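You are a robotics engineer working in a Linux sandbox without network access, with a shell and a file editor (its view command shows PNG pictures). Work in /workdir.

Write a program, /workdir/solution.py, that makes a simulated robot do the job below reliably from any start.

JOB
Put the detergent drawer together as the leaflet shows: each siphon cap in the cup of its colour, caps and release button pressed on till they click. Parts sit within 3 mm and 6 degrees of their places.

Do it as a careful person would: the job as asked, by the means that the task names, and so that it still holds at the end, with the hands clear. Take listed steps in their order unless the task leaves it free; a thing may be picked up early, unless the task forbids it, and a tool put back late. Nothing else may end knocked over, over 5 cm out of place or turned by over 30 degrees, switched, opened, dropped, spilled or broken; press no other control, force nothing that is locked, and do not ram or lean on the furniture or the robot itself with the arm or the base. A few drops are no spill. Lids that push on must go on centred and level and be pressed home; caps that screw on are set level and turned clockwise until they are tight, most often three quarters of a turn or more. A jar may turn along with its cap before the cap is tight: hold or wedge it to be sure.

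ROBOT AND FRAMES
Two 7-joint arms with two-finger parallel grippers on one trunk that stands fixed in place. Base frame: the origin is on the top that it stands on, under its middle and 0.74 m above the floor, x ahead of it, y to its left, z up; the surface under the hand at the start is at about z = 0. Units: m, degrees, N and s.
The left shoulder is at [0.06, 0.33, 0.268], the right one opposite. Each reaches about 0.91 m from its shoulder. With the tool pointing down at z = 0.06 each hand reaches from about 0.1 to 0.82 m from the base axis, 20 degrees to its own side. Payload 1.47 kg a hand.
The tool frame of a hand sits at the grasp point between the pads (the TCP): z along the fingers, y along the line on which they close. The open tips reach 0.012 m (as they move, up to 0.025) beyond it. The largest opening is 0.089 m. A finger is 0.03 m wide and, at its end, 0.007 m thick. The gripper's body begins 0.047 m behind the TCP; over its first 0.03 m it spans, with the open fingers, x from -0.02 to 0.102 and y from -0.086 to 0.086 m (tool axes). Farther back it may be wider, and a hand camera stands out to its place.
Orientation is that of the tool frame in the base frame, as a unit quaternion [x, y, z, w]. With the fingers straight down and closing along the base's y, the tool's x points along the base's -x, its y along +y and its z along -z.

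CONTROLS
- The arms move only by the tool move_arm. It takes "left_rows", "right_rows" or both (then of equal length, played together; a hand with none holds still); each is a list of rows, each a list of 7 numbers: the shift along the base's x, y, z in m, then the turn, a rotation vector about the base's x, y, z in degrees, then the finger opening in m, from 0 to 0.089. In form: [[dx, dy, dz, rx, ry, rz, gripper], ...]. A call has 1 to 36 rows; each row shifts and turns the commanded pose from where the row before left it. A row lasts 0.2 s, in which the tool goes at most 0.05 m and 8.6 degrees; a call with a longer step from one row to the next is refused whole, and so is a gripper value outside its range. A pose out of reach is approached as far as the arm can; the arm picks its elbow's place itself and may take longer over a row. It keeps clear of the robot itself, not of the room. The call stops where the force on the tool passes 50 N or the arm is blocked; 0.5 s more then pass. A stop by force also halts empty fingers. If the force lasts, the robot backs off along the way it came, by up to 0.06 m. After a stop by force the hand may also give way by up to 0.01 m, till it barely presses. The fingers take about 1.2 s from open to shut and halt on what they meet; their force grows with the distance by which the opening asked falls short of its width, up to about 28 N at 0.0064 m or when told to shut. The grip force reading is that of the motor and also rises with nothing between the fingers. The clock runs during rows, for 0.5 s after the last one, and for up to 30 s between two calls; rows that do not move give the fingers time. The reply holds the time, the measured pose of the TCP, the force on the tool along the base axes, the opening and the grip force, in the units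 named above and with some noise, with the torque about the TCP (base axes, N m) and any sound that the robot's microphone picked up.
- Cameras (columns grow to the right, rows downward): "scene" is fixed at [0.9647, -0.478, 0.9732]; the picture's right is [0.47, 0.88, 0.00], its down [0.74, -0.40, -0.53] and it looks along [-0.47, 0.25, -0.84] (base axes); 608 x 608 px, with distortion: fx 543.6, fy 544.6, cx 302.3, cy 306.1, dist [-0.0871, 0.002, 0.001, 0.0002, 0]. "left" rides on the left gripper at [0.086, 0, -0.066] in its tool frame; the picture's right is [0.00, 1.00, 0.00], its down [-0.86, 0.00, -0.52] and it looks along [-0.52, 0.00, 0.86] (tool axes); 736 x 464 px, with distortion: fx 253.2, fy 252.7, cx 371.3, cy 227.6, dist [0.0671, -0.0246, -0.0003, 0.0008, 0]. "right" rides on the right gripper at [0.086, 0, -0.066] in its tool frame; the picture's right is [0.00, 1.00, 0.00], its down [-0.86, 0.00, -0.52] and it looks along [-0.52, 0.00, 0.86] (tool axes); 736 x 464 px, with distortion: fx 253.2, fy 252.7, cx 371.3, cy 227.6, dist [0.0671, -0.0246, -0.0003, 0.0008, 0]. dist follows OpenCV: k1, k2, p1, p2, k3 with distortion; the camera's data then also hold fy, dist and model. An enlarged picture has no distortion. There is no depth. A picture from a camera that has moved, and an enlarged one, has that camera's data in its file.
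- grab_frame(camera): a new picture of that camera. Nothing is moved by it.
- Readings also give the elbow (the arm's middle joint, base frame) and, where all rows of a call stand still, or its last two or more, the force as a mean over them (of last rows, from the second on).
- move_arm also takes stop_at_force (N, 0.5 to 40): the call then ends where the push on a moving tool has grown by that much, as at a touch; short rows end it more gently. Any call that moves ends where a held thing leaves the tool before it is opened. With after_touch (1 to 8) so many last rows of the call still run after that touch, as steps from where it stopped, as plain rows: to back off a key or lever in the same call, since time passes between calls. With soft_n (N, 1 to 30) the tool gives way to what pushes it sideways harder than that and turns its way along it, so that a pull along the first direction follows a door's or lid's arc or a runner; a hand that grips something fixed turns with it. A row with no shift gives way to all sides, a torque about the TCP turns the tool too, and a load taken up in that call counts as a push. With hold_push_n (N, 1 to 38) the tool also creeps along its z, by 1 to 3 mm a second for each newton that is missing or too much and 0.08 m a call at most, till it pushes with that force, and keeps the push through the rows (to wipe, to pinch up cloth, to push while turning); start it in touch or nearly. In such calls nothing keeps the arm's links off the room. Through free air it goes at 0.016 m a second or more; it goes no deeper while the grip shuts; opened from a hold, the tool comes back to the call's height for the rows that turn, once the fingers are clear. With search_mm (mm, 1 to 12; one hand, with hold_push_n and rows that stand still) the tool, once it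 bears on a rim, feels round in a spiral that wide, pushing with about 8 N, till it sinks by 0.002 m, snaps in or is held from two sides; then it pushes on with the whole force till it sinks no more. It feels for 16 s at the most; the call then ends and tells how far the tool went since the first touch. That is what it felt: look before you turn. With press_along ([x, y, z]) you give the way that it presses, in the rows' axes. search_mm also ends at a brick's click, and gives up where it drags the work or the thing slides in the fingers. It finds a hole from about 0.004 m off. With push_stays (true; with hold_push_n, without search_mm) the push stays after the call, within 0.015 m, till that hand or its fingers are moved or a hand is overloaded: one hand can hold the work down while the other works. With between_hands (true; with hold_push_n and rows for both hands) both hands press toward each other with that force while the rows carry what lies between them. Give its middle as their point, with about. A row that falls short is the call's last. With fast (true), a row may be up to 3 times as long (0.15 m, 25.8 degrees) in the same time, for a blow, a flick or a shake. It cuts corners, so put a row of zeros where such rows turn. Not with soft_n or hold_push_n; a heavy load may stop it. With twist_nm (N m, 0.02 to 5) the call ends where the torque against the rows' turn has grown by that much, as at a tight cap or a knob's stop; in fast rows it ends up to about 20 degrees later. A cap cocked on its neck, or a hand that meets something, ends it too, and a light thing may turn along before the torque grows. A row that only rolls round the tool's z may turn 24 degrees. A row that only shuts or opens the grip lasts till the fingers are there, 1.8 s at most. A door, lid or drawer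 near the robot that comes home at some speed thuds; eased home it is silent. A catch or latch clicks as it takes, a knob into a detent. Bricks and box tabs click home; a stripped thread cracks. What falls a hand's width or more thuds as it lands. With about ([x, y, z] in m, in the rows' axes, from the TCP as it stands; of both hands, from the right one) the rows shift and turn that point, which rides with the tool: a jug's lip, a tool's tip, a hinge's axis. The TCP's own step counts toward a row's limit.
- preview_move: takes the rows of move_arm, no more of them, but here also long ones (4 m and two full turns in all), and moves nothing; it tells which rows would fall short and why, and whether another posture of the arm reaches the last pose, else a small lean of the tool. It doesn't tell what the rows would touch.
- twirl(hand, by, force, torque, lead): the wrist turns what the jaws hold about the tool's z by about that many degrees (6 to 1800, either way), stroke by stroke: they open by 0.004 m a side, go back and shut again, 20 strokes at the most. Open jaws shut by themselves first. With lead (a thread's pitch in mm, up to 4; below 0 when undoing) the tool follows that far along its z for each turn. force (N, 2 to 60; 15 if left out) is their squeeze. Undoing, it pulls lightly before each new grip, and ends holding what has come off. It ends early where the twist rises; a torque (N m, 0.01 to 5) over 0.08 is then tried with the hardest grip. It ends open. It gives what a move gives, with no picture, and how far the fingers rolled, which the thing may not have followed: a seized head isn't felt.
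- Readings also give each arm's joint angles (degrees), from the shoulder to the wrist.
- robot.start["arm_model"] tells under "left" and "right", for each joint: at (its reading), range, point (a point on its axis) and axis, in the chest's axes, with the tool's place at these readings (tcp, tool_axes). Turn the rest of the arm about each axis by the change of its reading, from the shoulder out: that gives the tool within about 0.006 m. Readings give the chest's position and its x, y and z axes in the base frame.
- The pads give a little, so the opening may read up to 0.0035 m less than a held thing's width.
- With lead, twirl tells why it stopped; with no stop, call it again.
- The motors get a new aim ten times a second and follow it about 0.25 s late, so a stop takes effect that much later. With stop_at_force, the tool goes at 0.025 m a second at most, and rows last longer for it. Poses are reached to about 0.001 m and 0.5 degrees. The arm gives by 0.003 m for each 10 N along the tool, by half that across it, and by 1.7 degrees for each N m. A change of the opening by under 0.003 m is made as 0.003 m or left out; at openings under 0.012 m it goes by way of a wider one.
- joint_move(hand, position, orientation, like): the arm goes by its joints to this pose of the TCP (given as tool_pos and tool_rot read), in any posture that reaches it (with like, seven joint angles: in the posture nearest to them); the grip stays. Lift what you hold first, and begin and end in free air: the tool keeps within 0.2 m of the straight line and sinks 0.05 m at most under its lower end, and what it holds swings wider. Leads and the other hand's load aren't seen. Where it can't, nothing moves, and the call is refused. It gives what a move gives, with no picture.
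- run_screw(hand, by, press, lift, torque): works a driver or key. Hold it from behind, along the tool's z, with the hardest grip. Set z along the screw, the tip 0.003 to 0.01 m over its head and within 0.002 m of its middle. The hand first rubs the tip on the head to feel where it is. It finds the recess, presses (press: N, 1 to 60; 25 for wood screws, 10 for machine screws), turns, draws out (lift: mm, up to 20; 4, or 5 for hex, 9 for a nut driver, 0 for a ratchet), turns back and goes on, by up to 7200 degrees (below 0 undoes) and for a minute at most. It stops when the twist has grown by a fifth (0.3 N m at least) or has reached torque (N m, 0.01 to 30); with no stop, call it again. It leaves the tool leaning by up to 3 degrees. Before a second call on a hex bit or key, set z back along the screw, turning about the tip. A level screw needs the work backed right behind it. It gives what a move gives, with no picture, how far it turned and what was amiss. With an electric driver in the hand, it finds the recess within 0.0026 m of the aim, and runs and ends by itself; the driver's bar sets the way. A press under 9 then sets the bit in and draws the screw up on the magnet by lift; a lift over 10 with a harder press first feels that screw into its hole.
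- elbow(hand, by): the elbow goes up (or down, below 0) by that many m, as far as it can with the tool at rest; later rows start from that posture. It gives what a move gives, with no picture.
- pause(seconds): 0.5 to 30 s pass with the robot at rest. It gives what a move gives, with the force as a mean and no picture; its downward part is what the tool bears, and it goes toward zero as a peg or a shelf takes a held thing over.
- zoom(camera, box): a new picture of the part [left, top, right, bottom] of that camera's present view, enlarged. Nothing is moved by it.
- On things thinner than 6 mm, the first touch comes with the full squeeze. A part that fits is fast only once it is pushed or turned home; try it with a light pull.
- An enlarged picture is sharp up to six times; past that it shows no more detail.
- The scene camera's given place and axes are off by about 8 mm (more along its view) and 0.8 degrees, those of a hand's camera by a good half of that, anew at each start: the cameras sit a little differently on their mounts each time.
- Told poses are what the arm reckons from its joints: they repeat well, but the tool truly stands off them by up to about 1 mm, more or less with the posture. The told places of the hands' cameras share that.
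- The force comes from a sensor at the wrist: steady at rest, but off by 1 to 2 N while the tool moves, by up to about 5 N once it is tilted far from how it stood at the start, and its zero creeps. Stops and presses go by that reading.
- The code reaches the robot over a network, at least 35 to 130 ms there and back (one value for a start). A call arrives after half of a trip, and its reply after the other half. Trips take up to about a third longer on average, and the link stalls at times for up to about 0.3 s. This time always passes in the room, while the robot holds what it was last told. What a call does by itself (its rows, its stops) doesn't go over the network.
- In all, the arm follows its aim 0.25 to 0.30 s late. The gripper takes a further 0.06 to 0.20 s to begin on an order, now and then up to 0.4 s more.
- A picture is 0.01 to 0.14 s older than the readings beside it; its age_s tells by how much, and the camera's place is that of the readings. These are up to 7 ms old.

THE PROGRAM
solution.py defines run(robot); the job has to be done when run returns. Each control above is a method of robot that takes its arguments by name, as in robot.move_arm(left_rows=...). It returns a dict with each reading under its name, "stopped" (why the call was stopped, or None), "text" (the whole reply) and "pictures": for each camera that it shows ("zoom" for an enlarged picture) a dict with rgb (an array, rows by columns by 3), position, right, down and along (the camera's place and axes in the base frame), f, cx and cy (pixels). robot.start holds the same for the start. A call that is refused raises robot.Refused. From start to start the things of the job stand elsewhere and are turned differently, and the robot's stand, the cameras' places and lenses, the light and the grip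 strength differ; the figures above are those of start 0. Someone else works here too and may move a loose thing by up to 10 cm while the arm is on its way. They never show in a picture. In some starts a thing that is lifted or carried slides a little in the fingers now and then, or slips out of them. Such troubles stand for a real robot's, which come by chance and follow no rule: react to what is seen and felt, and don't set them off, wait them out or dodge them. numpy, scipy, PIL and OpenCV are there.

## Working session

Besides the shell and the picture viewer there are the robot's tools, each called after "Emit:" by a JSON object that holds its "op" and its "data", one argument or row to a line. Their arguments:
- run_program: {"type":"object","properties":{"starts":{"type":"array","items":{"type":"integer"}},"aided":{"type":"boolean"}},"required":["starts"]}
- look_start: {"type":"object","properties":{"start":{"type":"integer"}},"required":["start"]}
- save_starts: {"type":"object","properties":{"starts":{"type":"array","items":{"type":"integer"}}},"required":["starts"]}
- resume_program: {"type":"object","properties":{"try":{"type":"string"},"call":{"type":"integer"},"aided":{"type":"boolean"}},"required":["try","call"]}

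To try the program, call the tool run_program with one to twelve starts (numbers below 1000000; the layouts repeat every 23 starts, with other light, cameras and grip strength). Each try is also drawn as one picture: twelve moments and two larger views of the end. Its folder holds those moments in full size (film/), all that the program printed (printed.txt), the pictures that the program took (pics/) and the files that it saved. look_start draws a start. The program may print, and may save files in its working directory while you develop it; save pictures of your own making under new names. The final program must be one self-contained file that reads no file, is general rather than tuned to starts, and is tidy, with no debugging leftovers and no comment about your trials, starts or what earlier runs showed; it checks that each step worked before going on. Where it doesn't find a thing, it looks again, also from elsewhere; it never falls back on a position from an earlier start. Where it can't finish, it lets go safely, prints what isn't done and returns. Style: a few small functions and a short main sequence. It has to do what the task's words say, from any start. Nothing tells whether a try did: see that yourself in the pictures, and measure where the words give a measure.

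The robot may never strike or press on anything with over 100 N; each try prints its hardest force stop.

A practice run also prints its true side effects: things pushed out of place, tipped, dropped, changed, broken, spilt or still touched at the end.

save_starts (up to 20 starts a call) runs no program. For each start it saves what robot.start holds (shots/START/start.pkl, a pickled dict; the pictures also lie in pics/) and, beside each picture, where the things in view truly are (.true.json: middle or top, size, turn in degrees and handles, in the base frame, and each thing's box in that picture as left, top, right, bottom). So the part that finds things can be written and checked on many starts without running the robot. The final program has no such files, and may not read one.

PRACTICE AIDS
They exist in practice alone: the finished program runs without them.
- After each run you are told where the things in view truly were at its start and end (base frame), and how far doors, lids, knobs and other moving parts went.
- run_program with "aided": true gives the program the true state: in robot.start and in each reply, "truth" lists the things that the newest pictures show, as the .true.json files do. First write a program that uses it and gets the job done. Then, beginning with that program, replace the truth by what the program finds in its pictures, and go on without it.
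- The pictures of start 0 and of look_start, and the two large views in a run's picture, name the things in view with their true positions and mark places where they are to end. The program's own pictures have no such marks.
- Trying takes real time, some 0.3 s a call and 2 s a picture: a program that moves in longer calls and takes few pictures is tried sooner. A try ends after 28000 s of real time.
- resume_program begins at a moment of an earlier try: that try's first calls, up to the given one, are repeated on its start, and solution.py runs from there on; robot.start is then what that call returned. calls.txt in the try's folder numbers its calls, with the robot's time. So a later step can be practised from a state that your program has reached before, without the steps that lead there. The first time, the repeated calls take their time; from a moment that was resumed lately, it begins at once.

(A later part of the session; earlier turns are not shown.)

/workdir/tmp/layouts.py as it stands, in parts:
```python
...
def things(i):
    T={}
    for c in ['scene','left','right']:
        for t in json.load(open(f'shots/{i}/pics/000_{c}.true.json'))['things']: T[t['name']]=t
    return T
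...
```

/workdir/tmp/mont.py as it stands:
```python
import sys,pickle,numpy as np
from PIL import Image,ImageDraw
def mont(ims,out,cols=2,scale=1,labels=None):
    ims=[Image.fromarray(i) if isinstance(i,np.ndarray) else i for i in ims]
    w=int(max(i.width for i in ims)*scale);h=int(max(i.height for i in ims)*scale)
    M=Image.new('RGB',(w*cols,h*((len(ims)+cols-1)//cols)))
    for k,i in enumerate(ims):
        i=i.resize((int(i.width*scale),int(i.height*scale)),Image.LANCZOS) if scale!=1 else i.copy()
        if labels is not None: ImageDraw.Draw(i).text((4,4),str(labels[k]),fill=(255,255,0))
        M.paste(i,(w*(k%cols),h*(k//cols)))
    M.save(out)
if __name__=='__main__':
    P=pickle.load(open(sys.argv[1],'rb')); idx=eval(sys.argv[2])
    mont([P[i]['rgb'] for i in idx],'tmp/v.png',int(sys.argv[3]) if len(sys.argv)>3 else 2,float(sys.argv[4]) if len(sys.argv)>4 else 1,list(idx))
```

View /workdir/tmp/layouts.png

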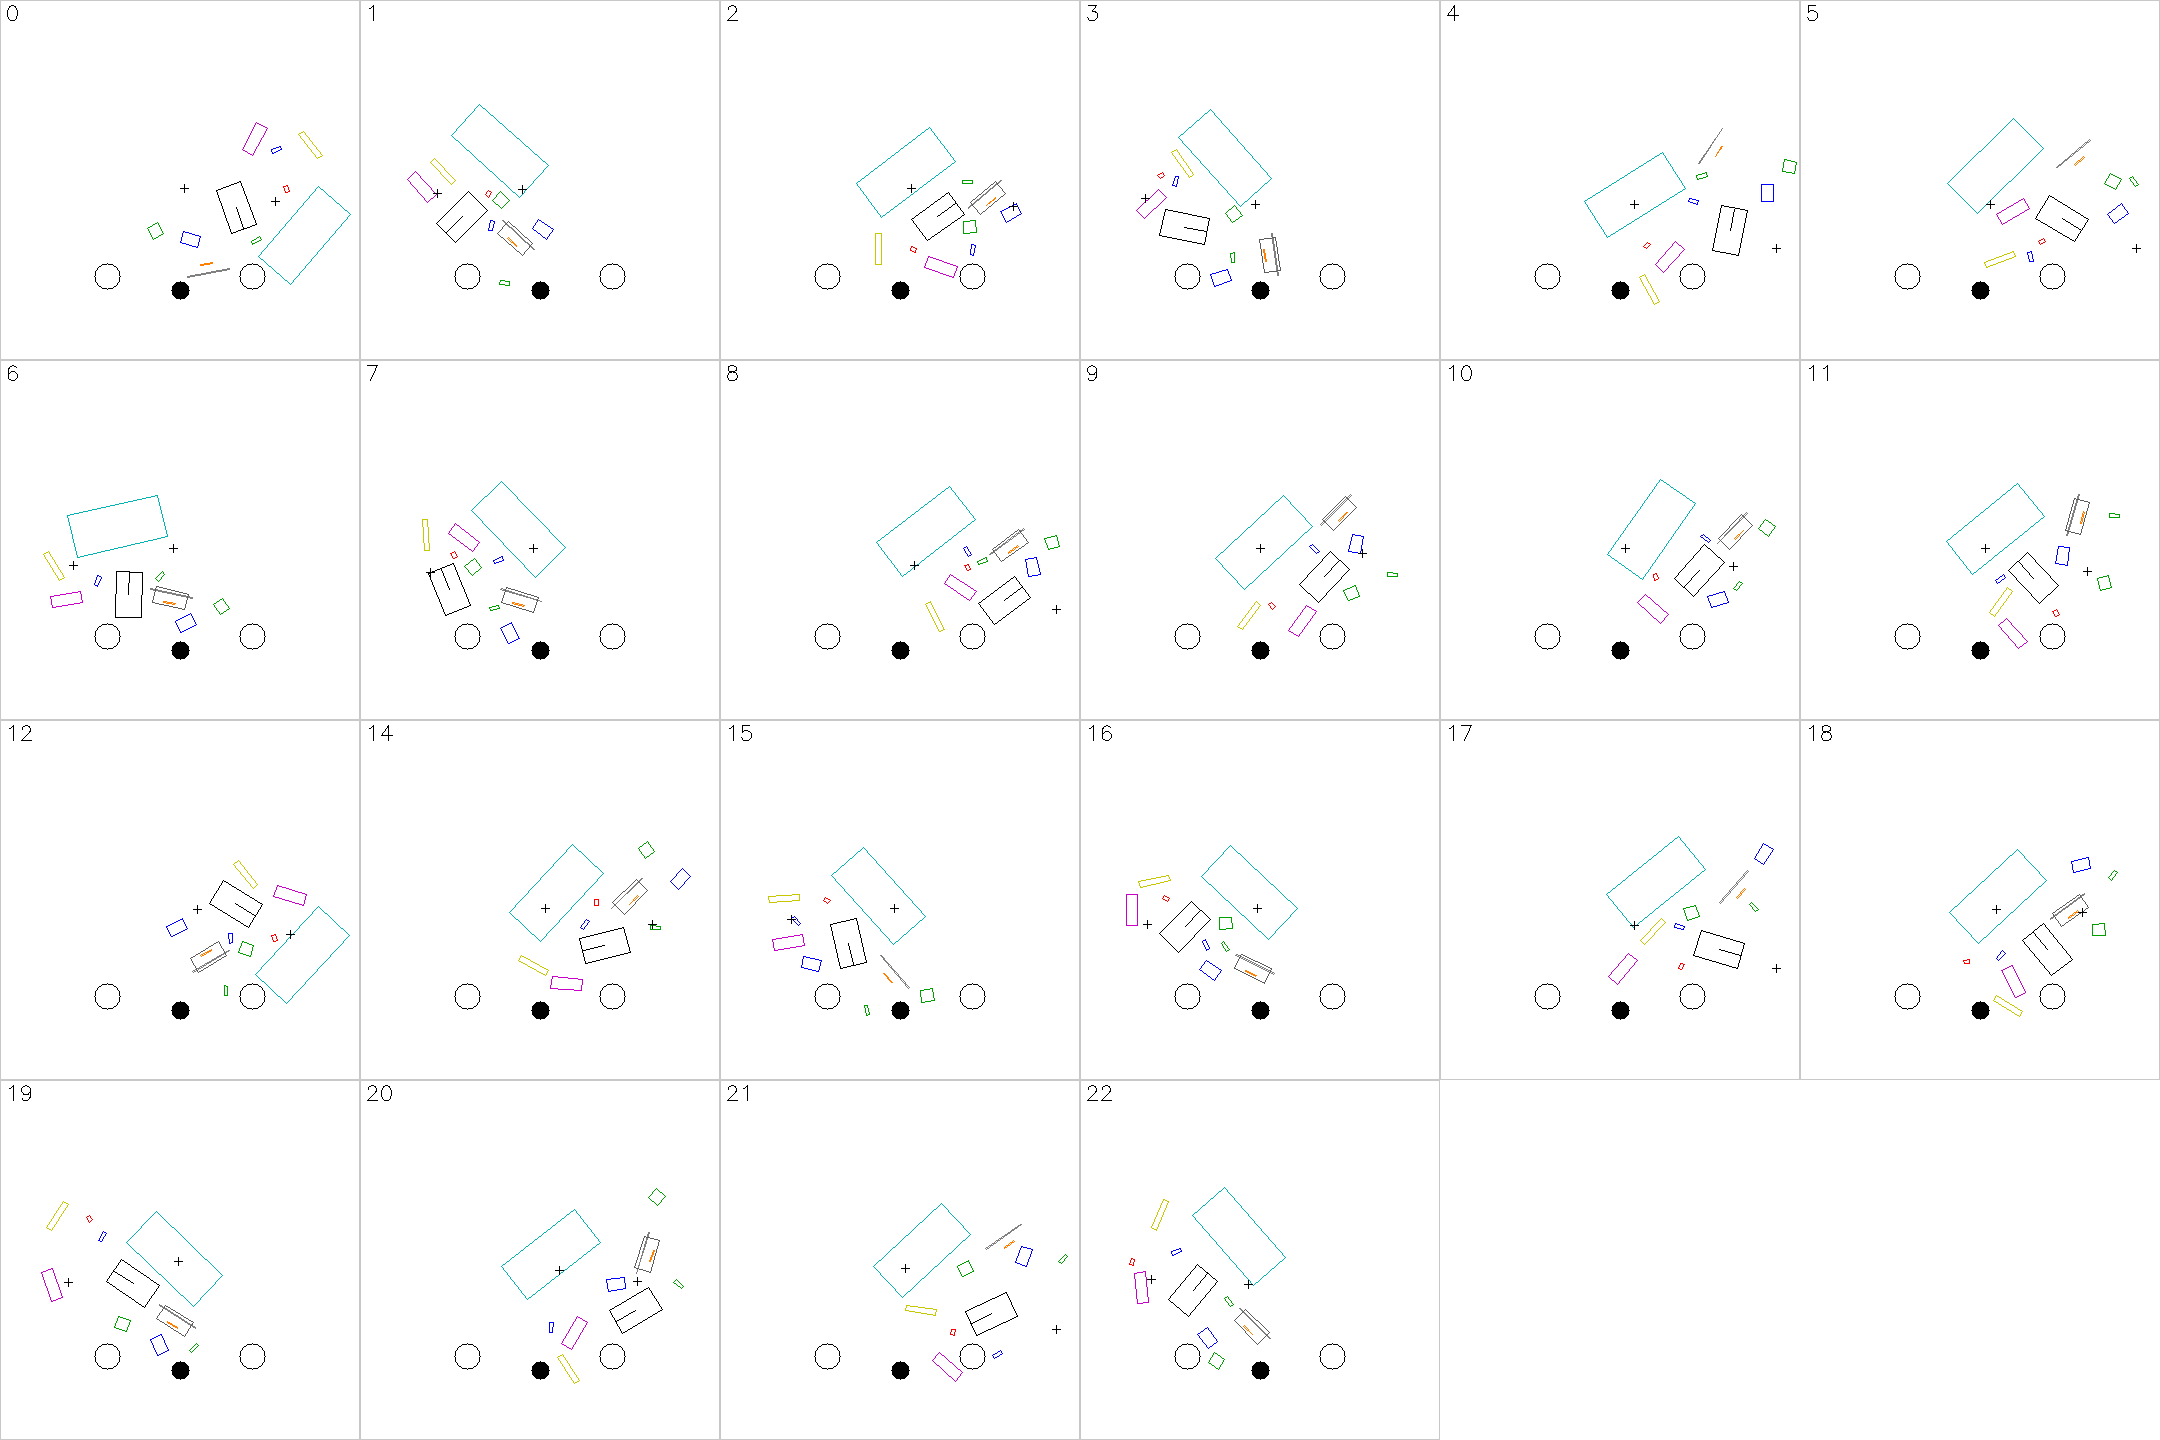

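View /workdir/start0/pics/000_scene.png

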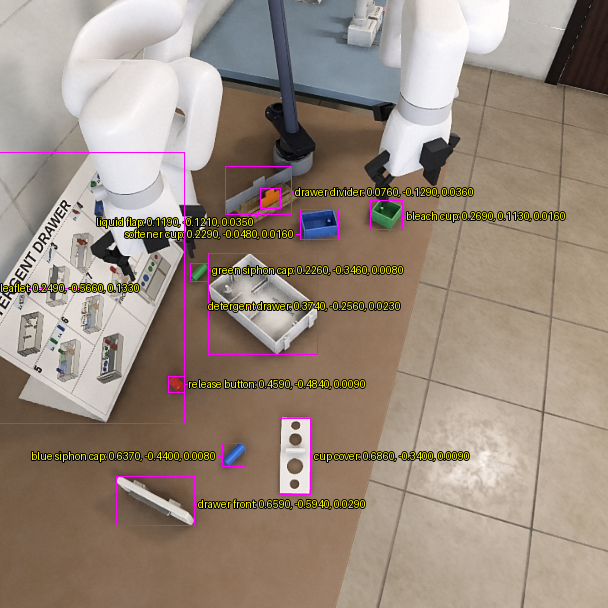

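```bash
cd /workdir; python3 tmp/mont.py runs/009_start0/pics.pkl "[0,1,2,3,4,5,6]" 3 0.8; cp tmp/v.png tmp/v1.png; python3 tmp/mont.py runs/004_start9/pics.pkl "[0,1,2,3,4,5,6]" 3 0.8; cp tmp/v.png tmp/v2.png; python3 tmp/mont.py runs/005_start0/pics.pkl "[0,6,12,17,20,23,26,30,37]" 3 0.8
```

```text
(no output)
```

View /workdir/tmp/v1.png

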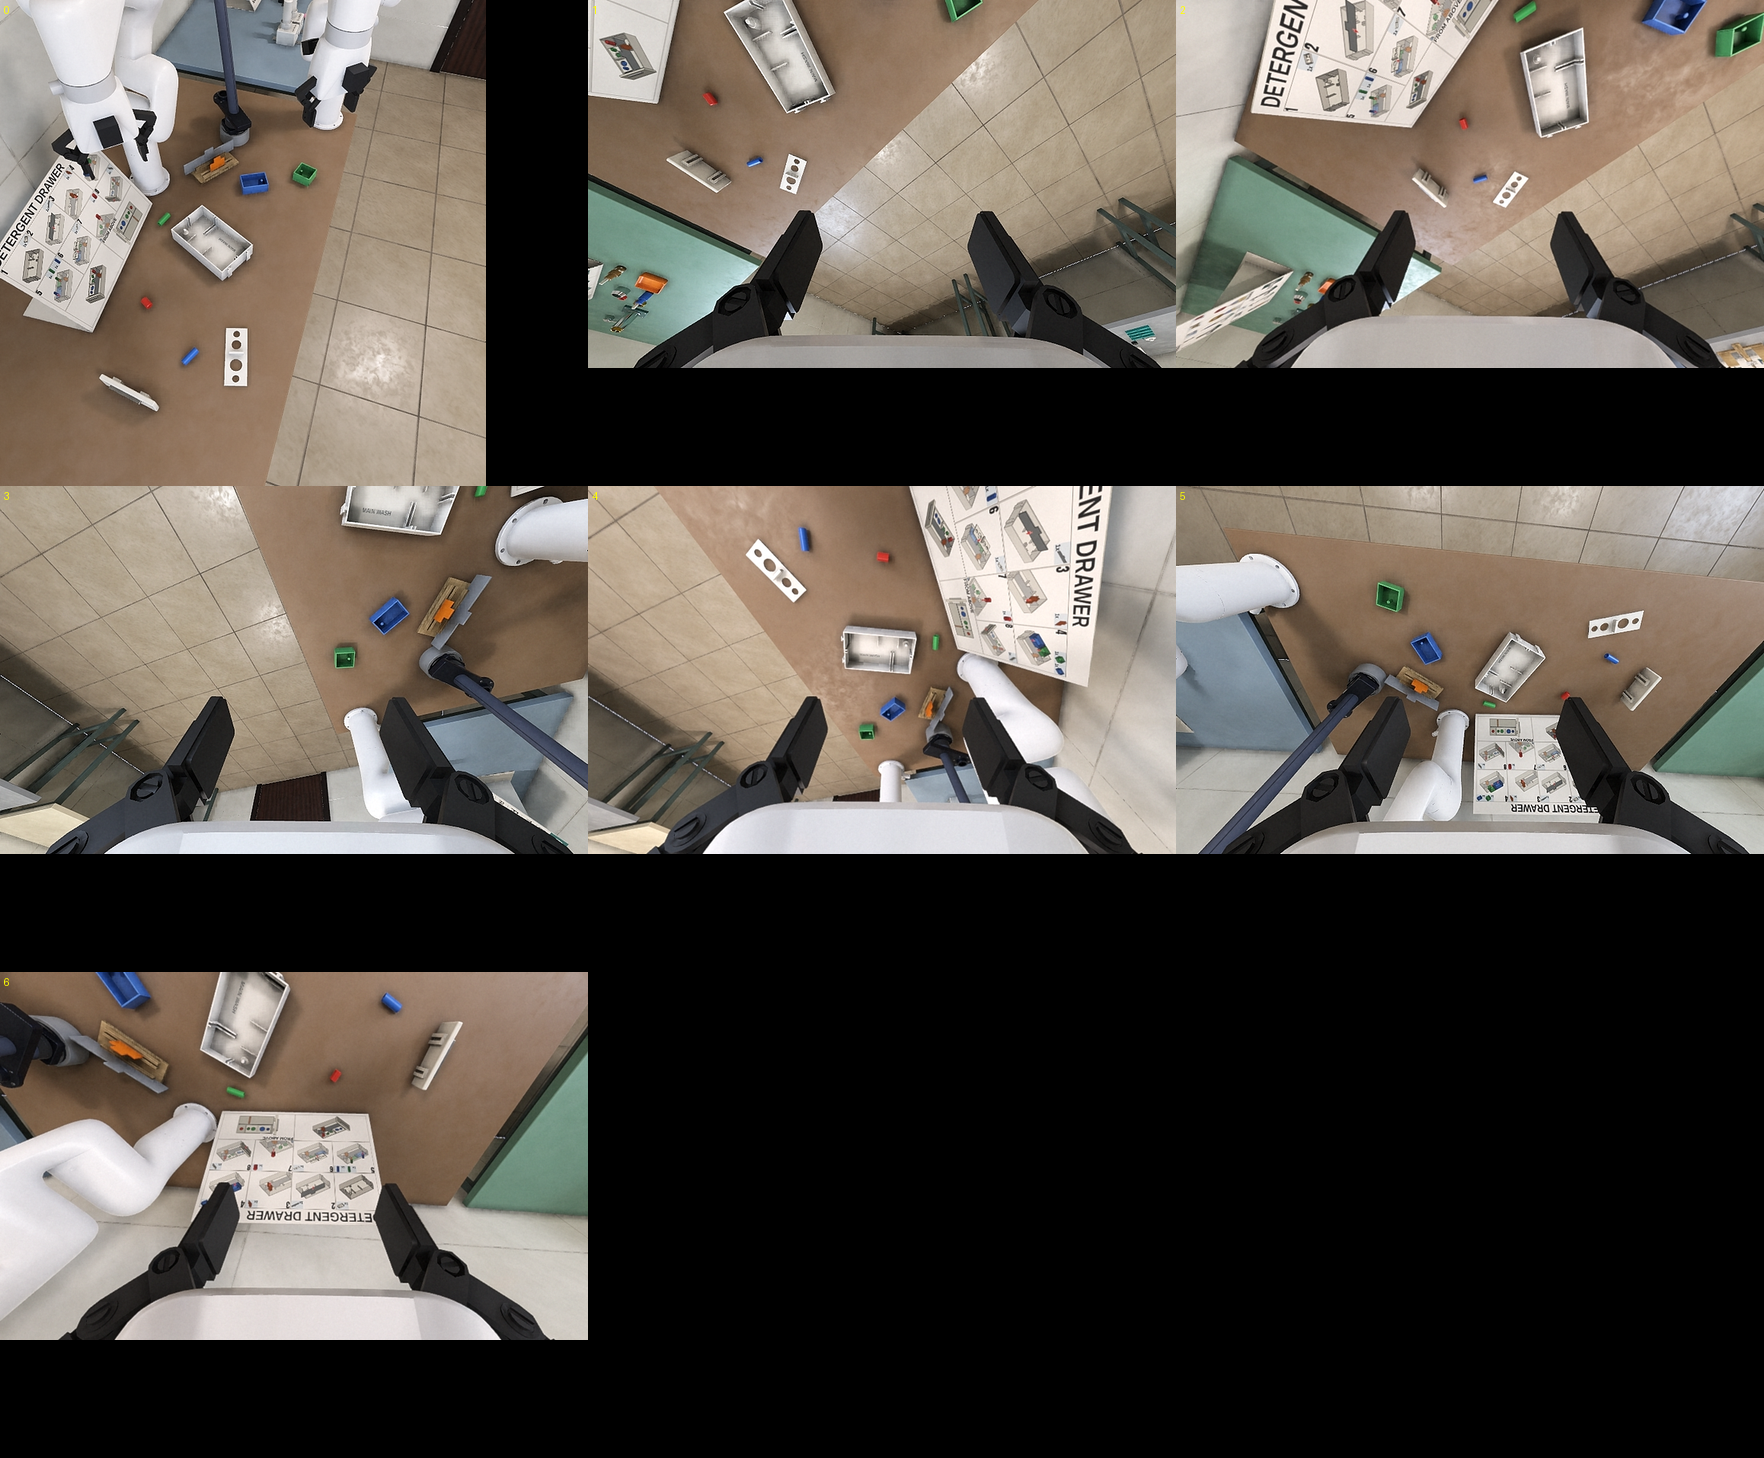

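View /workdir/tmp/v2.png

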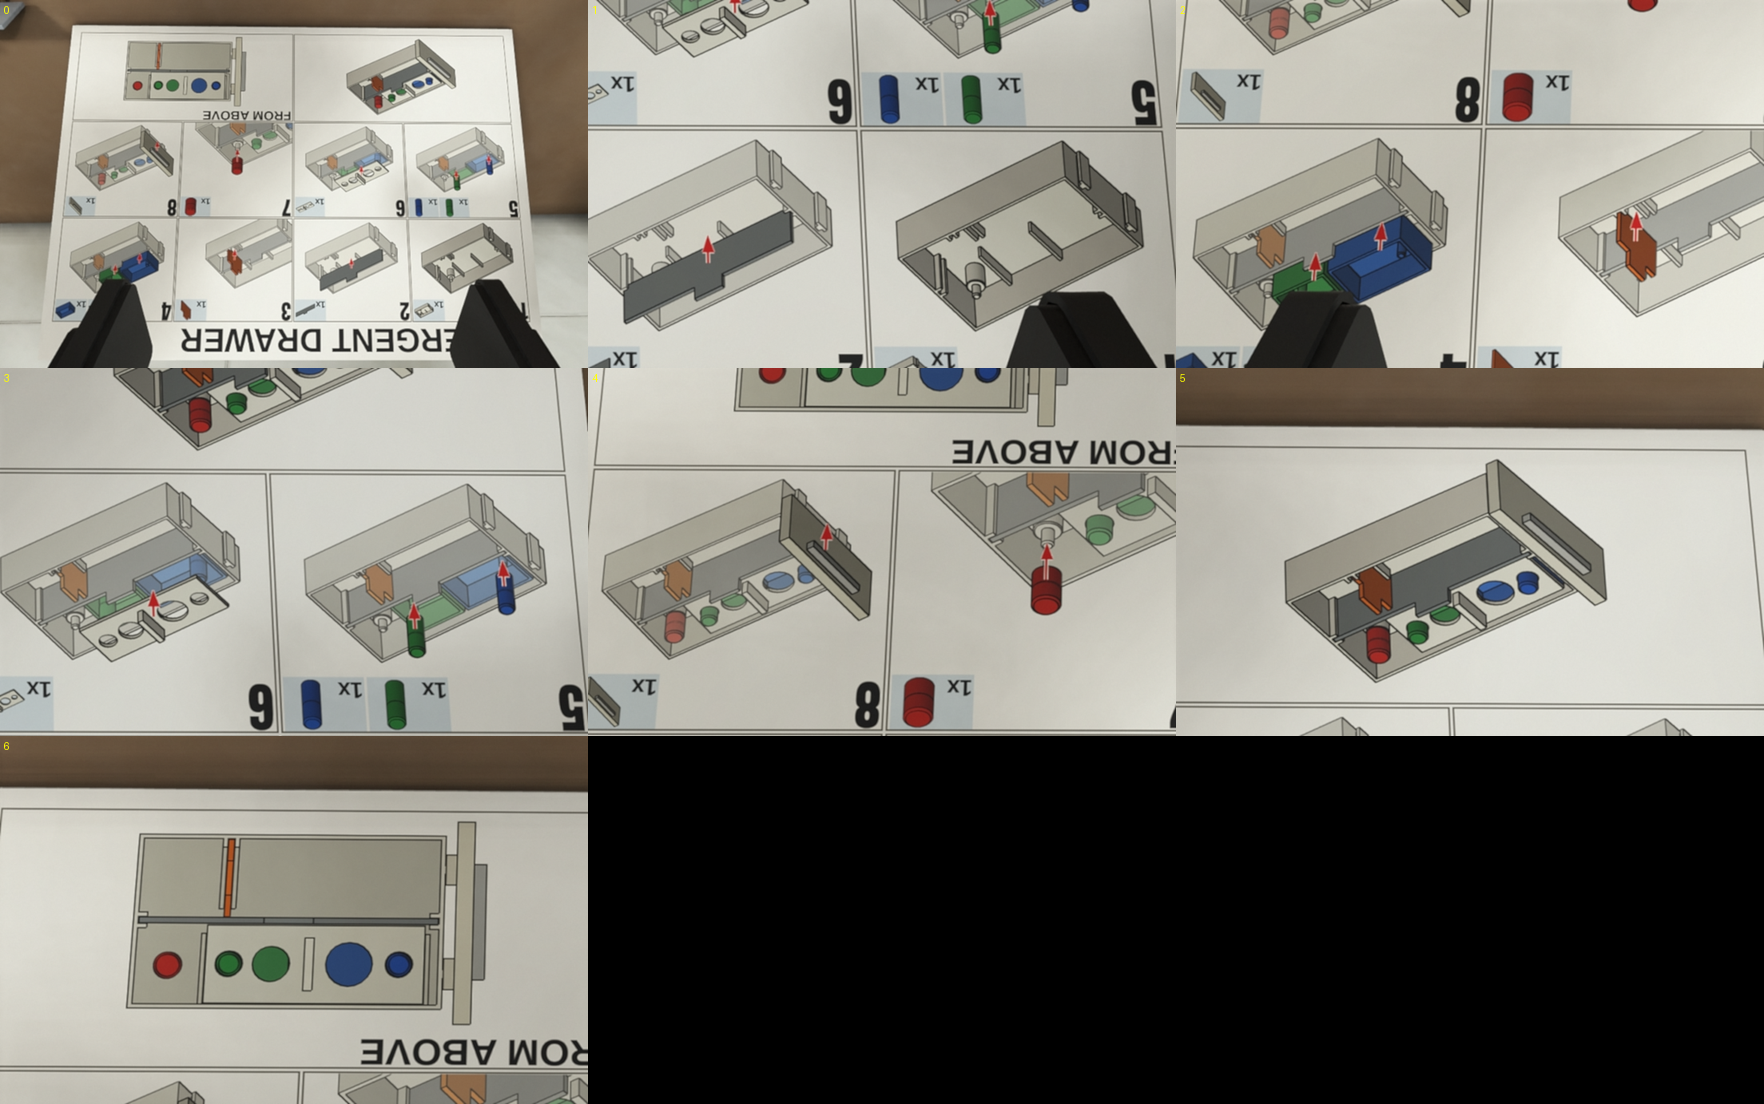

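View /workdir/tmp/v.png

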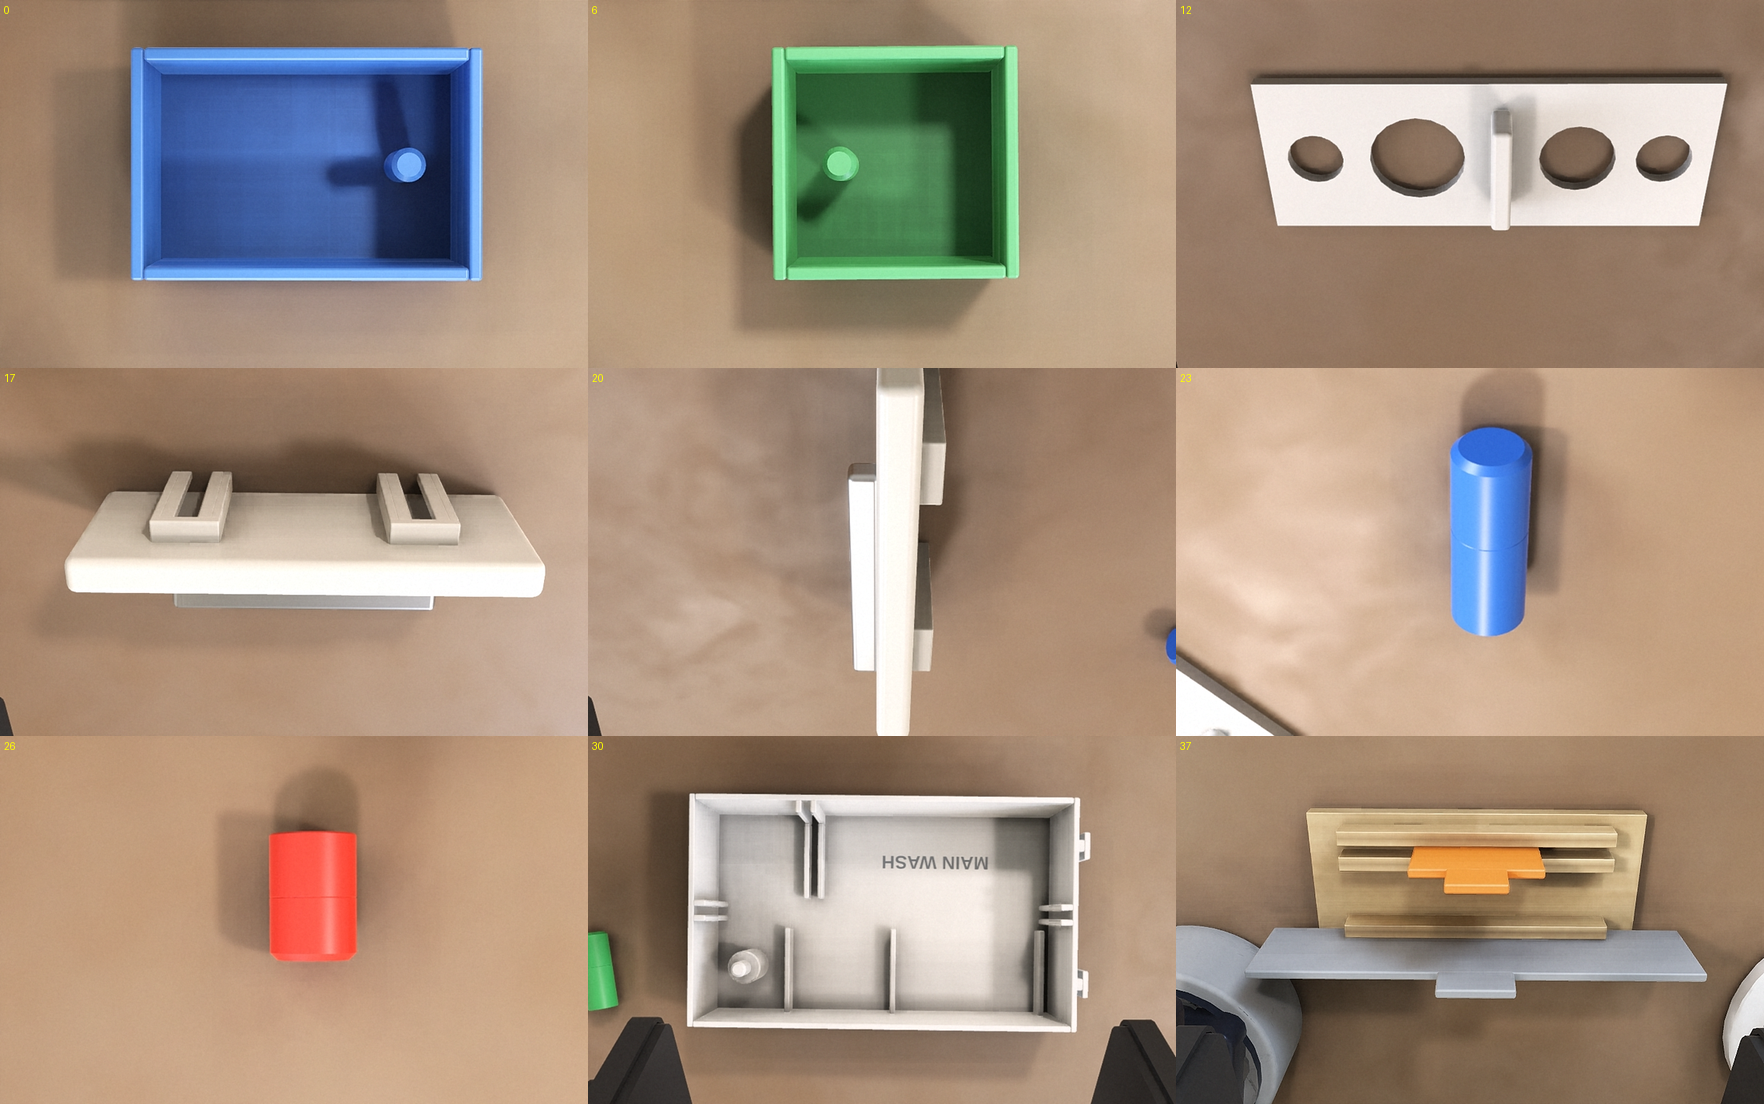

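```bash
cd /workdir; cat > tmp/col.py <<'E'
import sys,pickle,os; sys.path.insert(0,'tmp')
import numpy as np,cv2
from layouts import things
np.set_printoptions(precision=2,suppress=True,linewidth=220)
def proj(c,P):
    R=np.array([c['right'],c['down'],c['along']]);pc=(P-c['position'])@R.T
    uv=cv2.projectPoints(pc,np.zeros(3),np.zeros(3),np.array([[c['f'],0,c['cx']],[0,c['fy'],c['cy']],[0,0,1]]),c['dist'])[0][:,0]
    return uv,pc[:,2]
rows=[]
for i in sorted(map(int,os.listdir('shots'))):
    if not os.path.exists(f'shots/{i}/start.pkl'): continue
    d=pickle.load(open(f'shots/{i}/start.pkl','rb'));T=things(i);c0=np.array(T['detergent drawer']['centre'])
    for cam,c in d['pictures'].items():
        im=cv2.GaussianBlur(c['rgb'].astype('f4'),(0,0),1)+4;h,w=im.shape[:2]
        def samp(P):
            uv,z=proj(c,P);ok=(z>0)&(uv>0).all(1)&(uv<[w-1,h*(.55 if cam!='scene' else 1)-1]).all(1)
            if ok.sum()<len(P)*.4: return np.full(3,np.nan)
            p=im[uv[ok,1].astype(int),uv[ok,0].astype(int)];return np.median(np.c_[np.log(p[:,0]/p[:,1]),np.log(p[:,2]/p[:,1]),p[:,1]],0)
        a=np.linspace(0,6.28,80);ring=np.c_[c0[0]+.15*np.cos(a),c0[1]+.15*np.sin(a),0*a]
        t=samp(ring);wh=samp(np.c_[c0[0]+.035*np.cos(a),c0[1]+.035*np.sin(a),0*a+.03])
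        if not np.isnan(t[0]+wh[0]): rows.append([*t,*wh]); print(i,cam,t,wh,(wh-t)[:2]) if len(rows)%3==0 else 0
rows=np.array(rows);print(np.percentile(rows,[0,5,50,95,100],axis=0))
E
python3 tmp/col.py
```

```text
0 left [  0.19  -0.2  125.45] [  0.02  -0.04 219.46] [-0.17  0.17]
1 left [ 0.24 -0.27 86.18] [  0.04  -0.03 172.46] [-0.2   0.24]
2 left [ 0.07 -0.14 64.29] [ -0.11   0.05 178.84] [-0.18  0.19]
3 left [ 0.25 -0.31 78.79] [  0.06  -0.09 148.  ] [-0.2   0.23]
5 scene [ 0.25 -0.33 99.82] [  0.05  -0.11 176.2 ] [-0.2   0.22]
6 scene [ 0.15 -0.23 96.62] [ -0.04  -0.01 182.82] [-0.19  0.22]
7 left [  0.22  -0.34 105.44] [  0.03  -0.08 202.87] [-0.2   0.26]
9 scene [  0.01  -0.21 102.79] [ -0.05  -0.02 163.49] [-0.05  0.19]
10 scene [ 0.28 -0.29 88.52] [  0.11  -0.12 160.13] [-0.18  0.17]
11 scene [ 0.26 -0.27 92.65] [  0.07  -0.07 143.46] [-0.19  0.2 ]
12 scene [ 0.23 -0.26 95.97] [  0.03  -0.03 179.48] [-0.21  0.23]
14 scene [  0.22  -0.29 100.26] [  0.03  -0.08 122.25] [-0.19  0.21]
15 right [ 0.2  -0.25 93.4 ] [  0.03  -0.08 163.4 ] [-0.17  0.16]
16 right [  0.19  -0.18 113.  ] [  0.05  -0.05 221.64] [-0.14  0.13]
17 right [  0.2   -0.27 110.15] [  0.01  -0.04 198.63] [-0.2   0.22]
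19 scene [  0.24  -0.3  119.  ] [  0.07  -0.12 178.49] [-0.17  0.18]
20 scene [  0.23  -0.4  104.95] [  0.03  -0.16 190.37] [-0.2   0.24]
21 right [  0.26  -0.29 128.21] [  0.05  -0.03 145.2 ] [-0.21  0.25]
22 left [  0.21  -0.32 116.53] [  0.03  -0.1  180.25] [-0.19  0.21]
23 left [  0.19  -0.23 115.64] [  0.01  -0.04 200.59] [-0.18  0.19]
24 left [ 0.24 -0.3  94.21] [  0.04  -0.08 177.02] [-0.2   0.22]
25 left [ 0.2  -0.29 66.2 ] [  0.01  -0.07 159.45] [-0.19  0.22]
33 scene [ 0.21 -0.2  96.17] [  0.04  -0.01 191.68] [-0.17  0.19]
36 scene [ 0.23 -0.31 99.57] [  0.02  -0.05 217.44] [-0.22  0.26]
43 right [  0.21  -0.22 102.57] [  0.03  -0.03 204.7 ] [-0.19  0.2 ]
46 left [  0.2   -0.26 124.55] [  0.01  -0.05 223.58] [-0.19  0.21]
59 left [ 0.24 -0.25 73.53] [  0.04  -0.06 145.7 ] [-0.2  0.2]
[[  0.01  -0.4   59.04  -0.11  -0.16  99.16]
 [  0.15  -0.35  71.11  -0.04  -0.12 122.25]
 [  0.21  -0.26 102.79   0.03  -0.06 180.57]
 [  0.28  -0.16 126.43   0.07  -0.   219.46]
 [  0.31  -0.11 133.6    0.11   0.05 223.58]]
```

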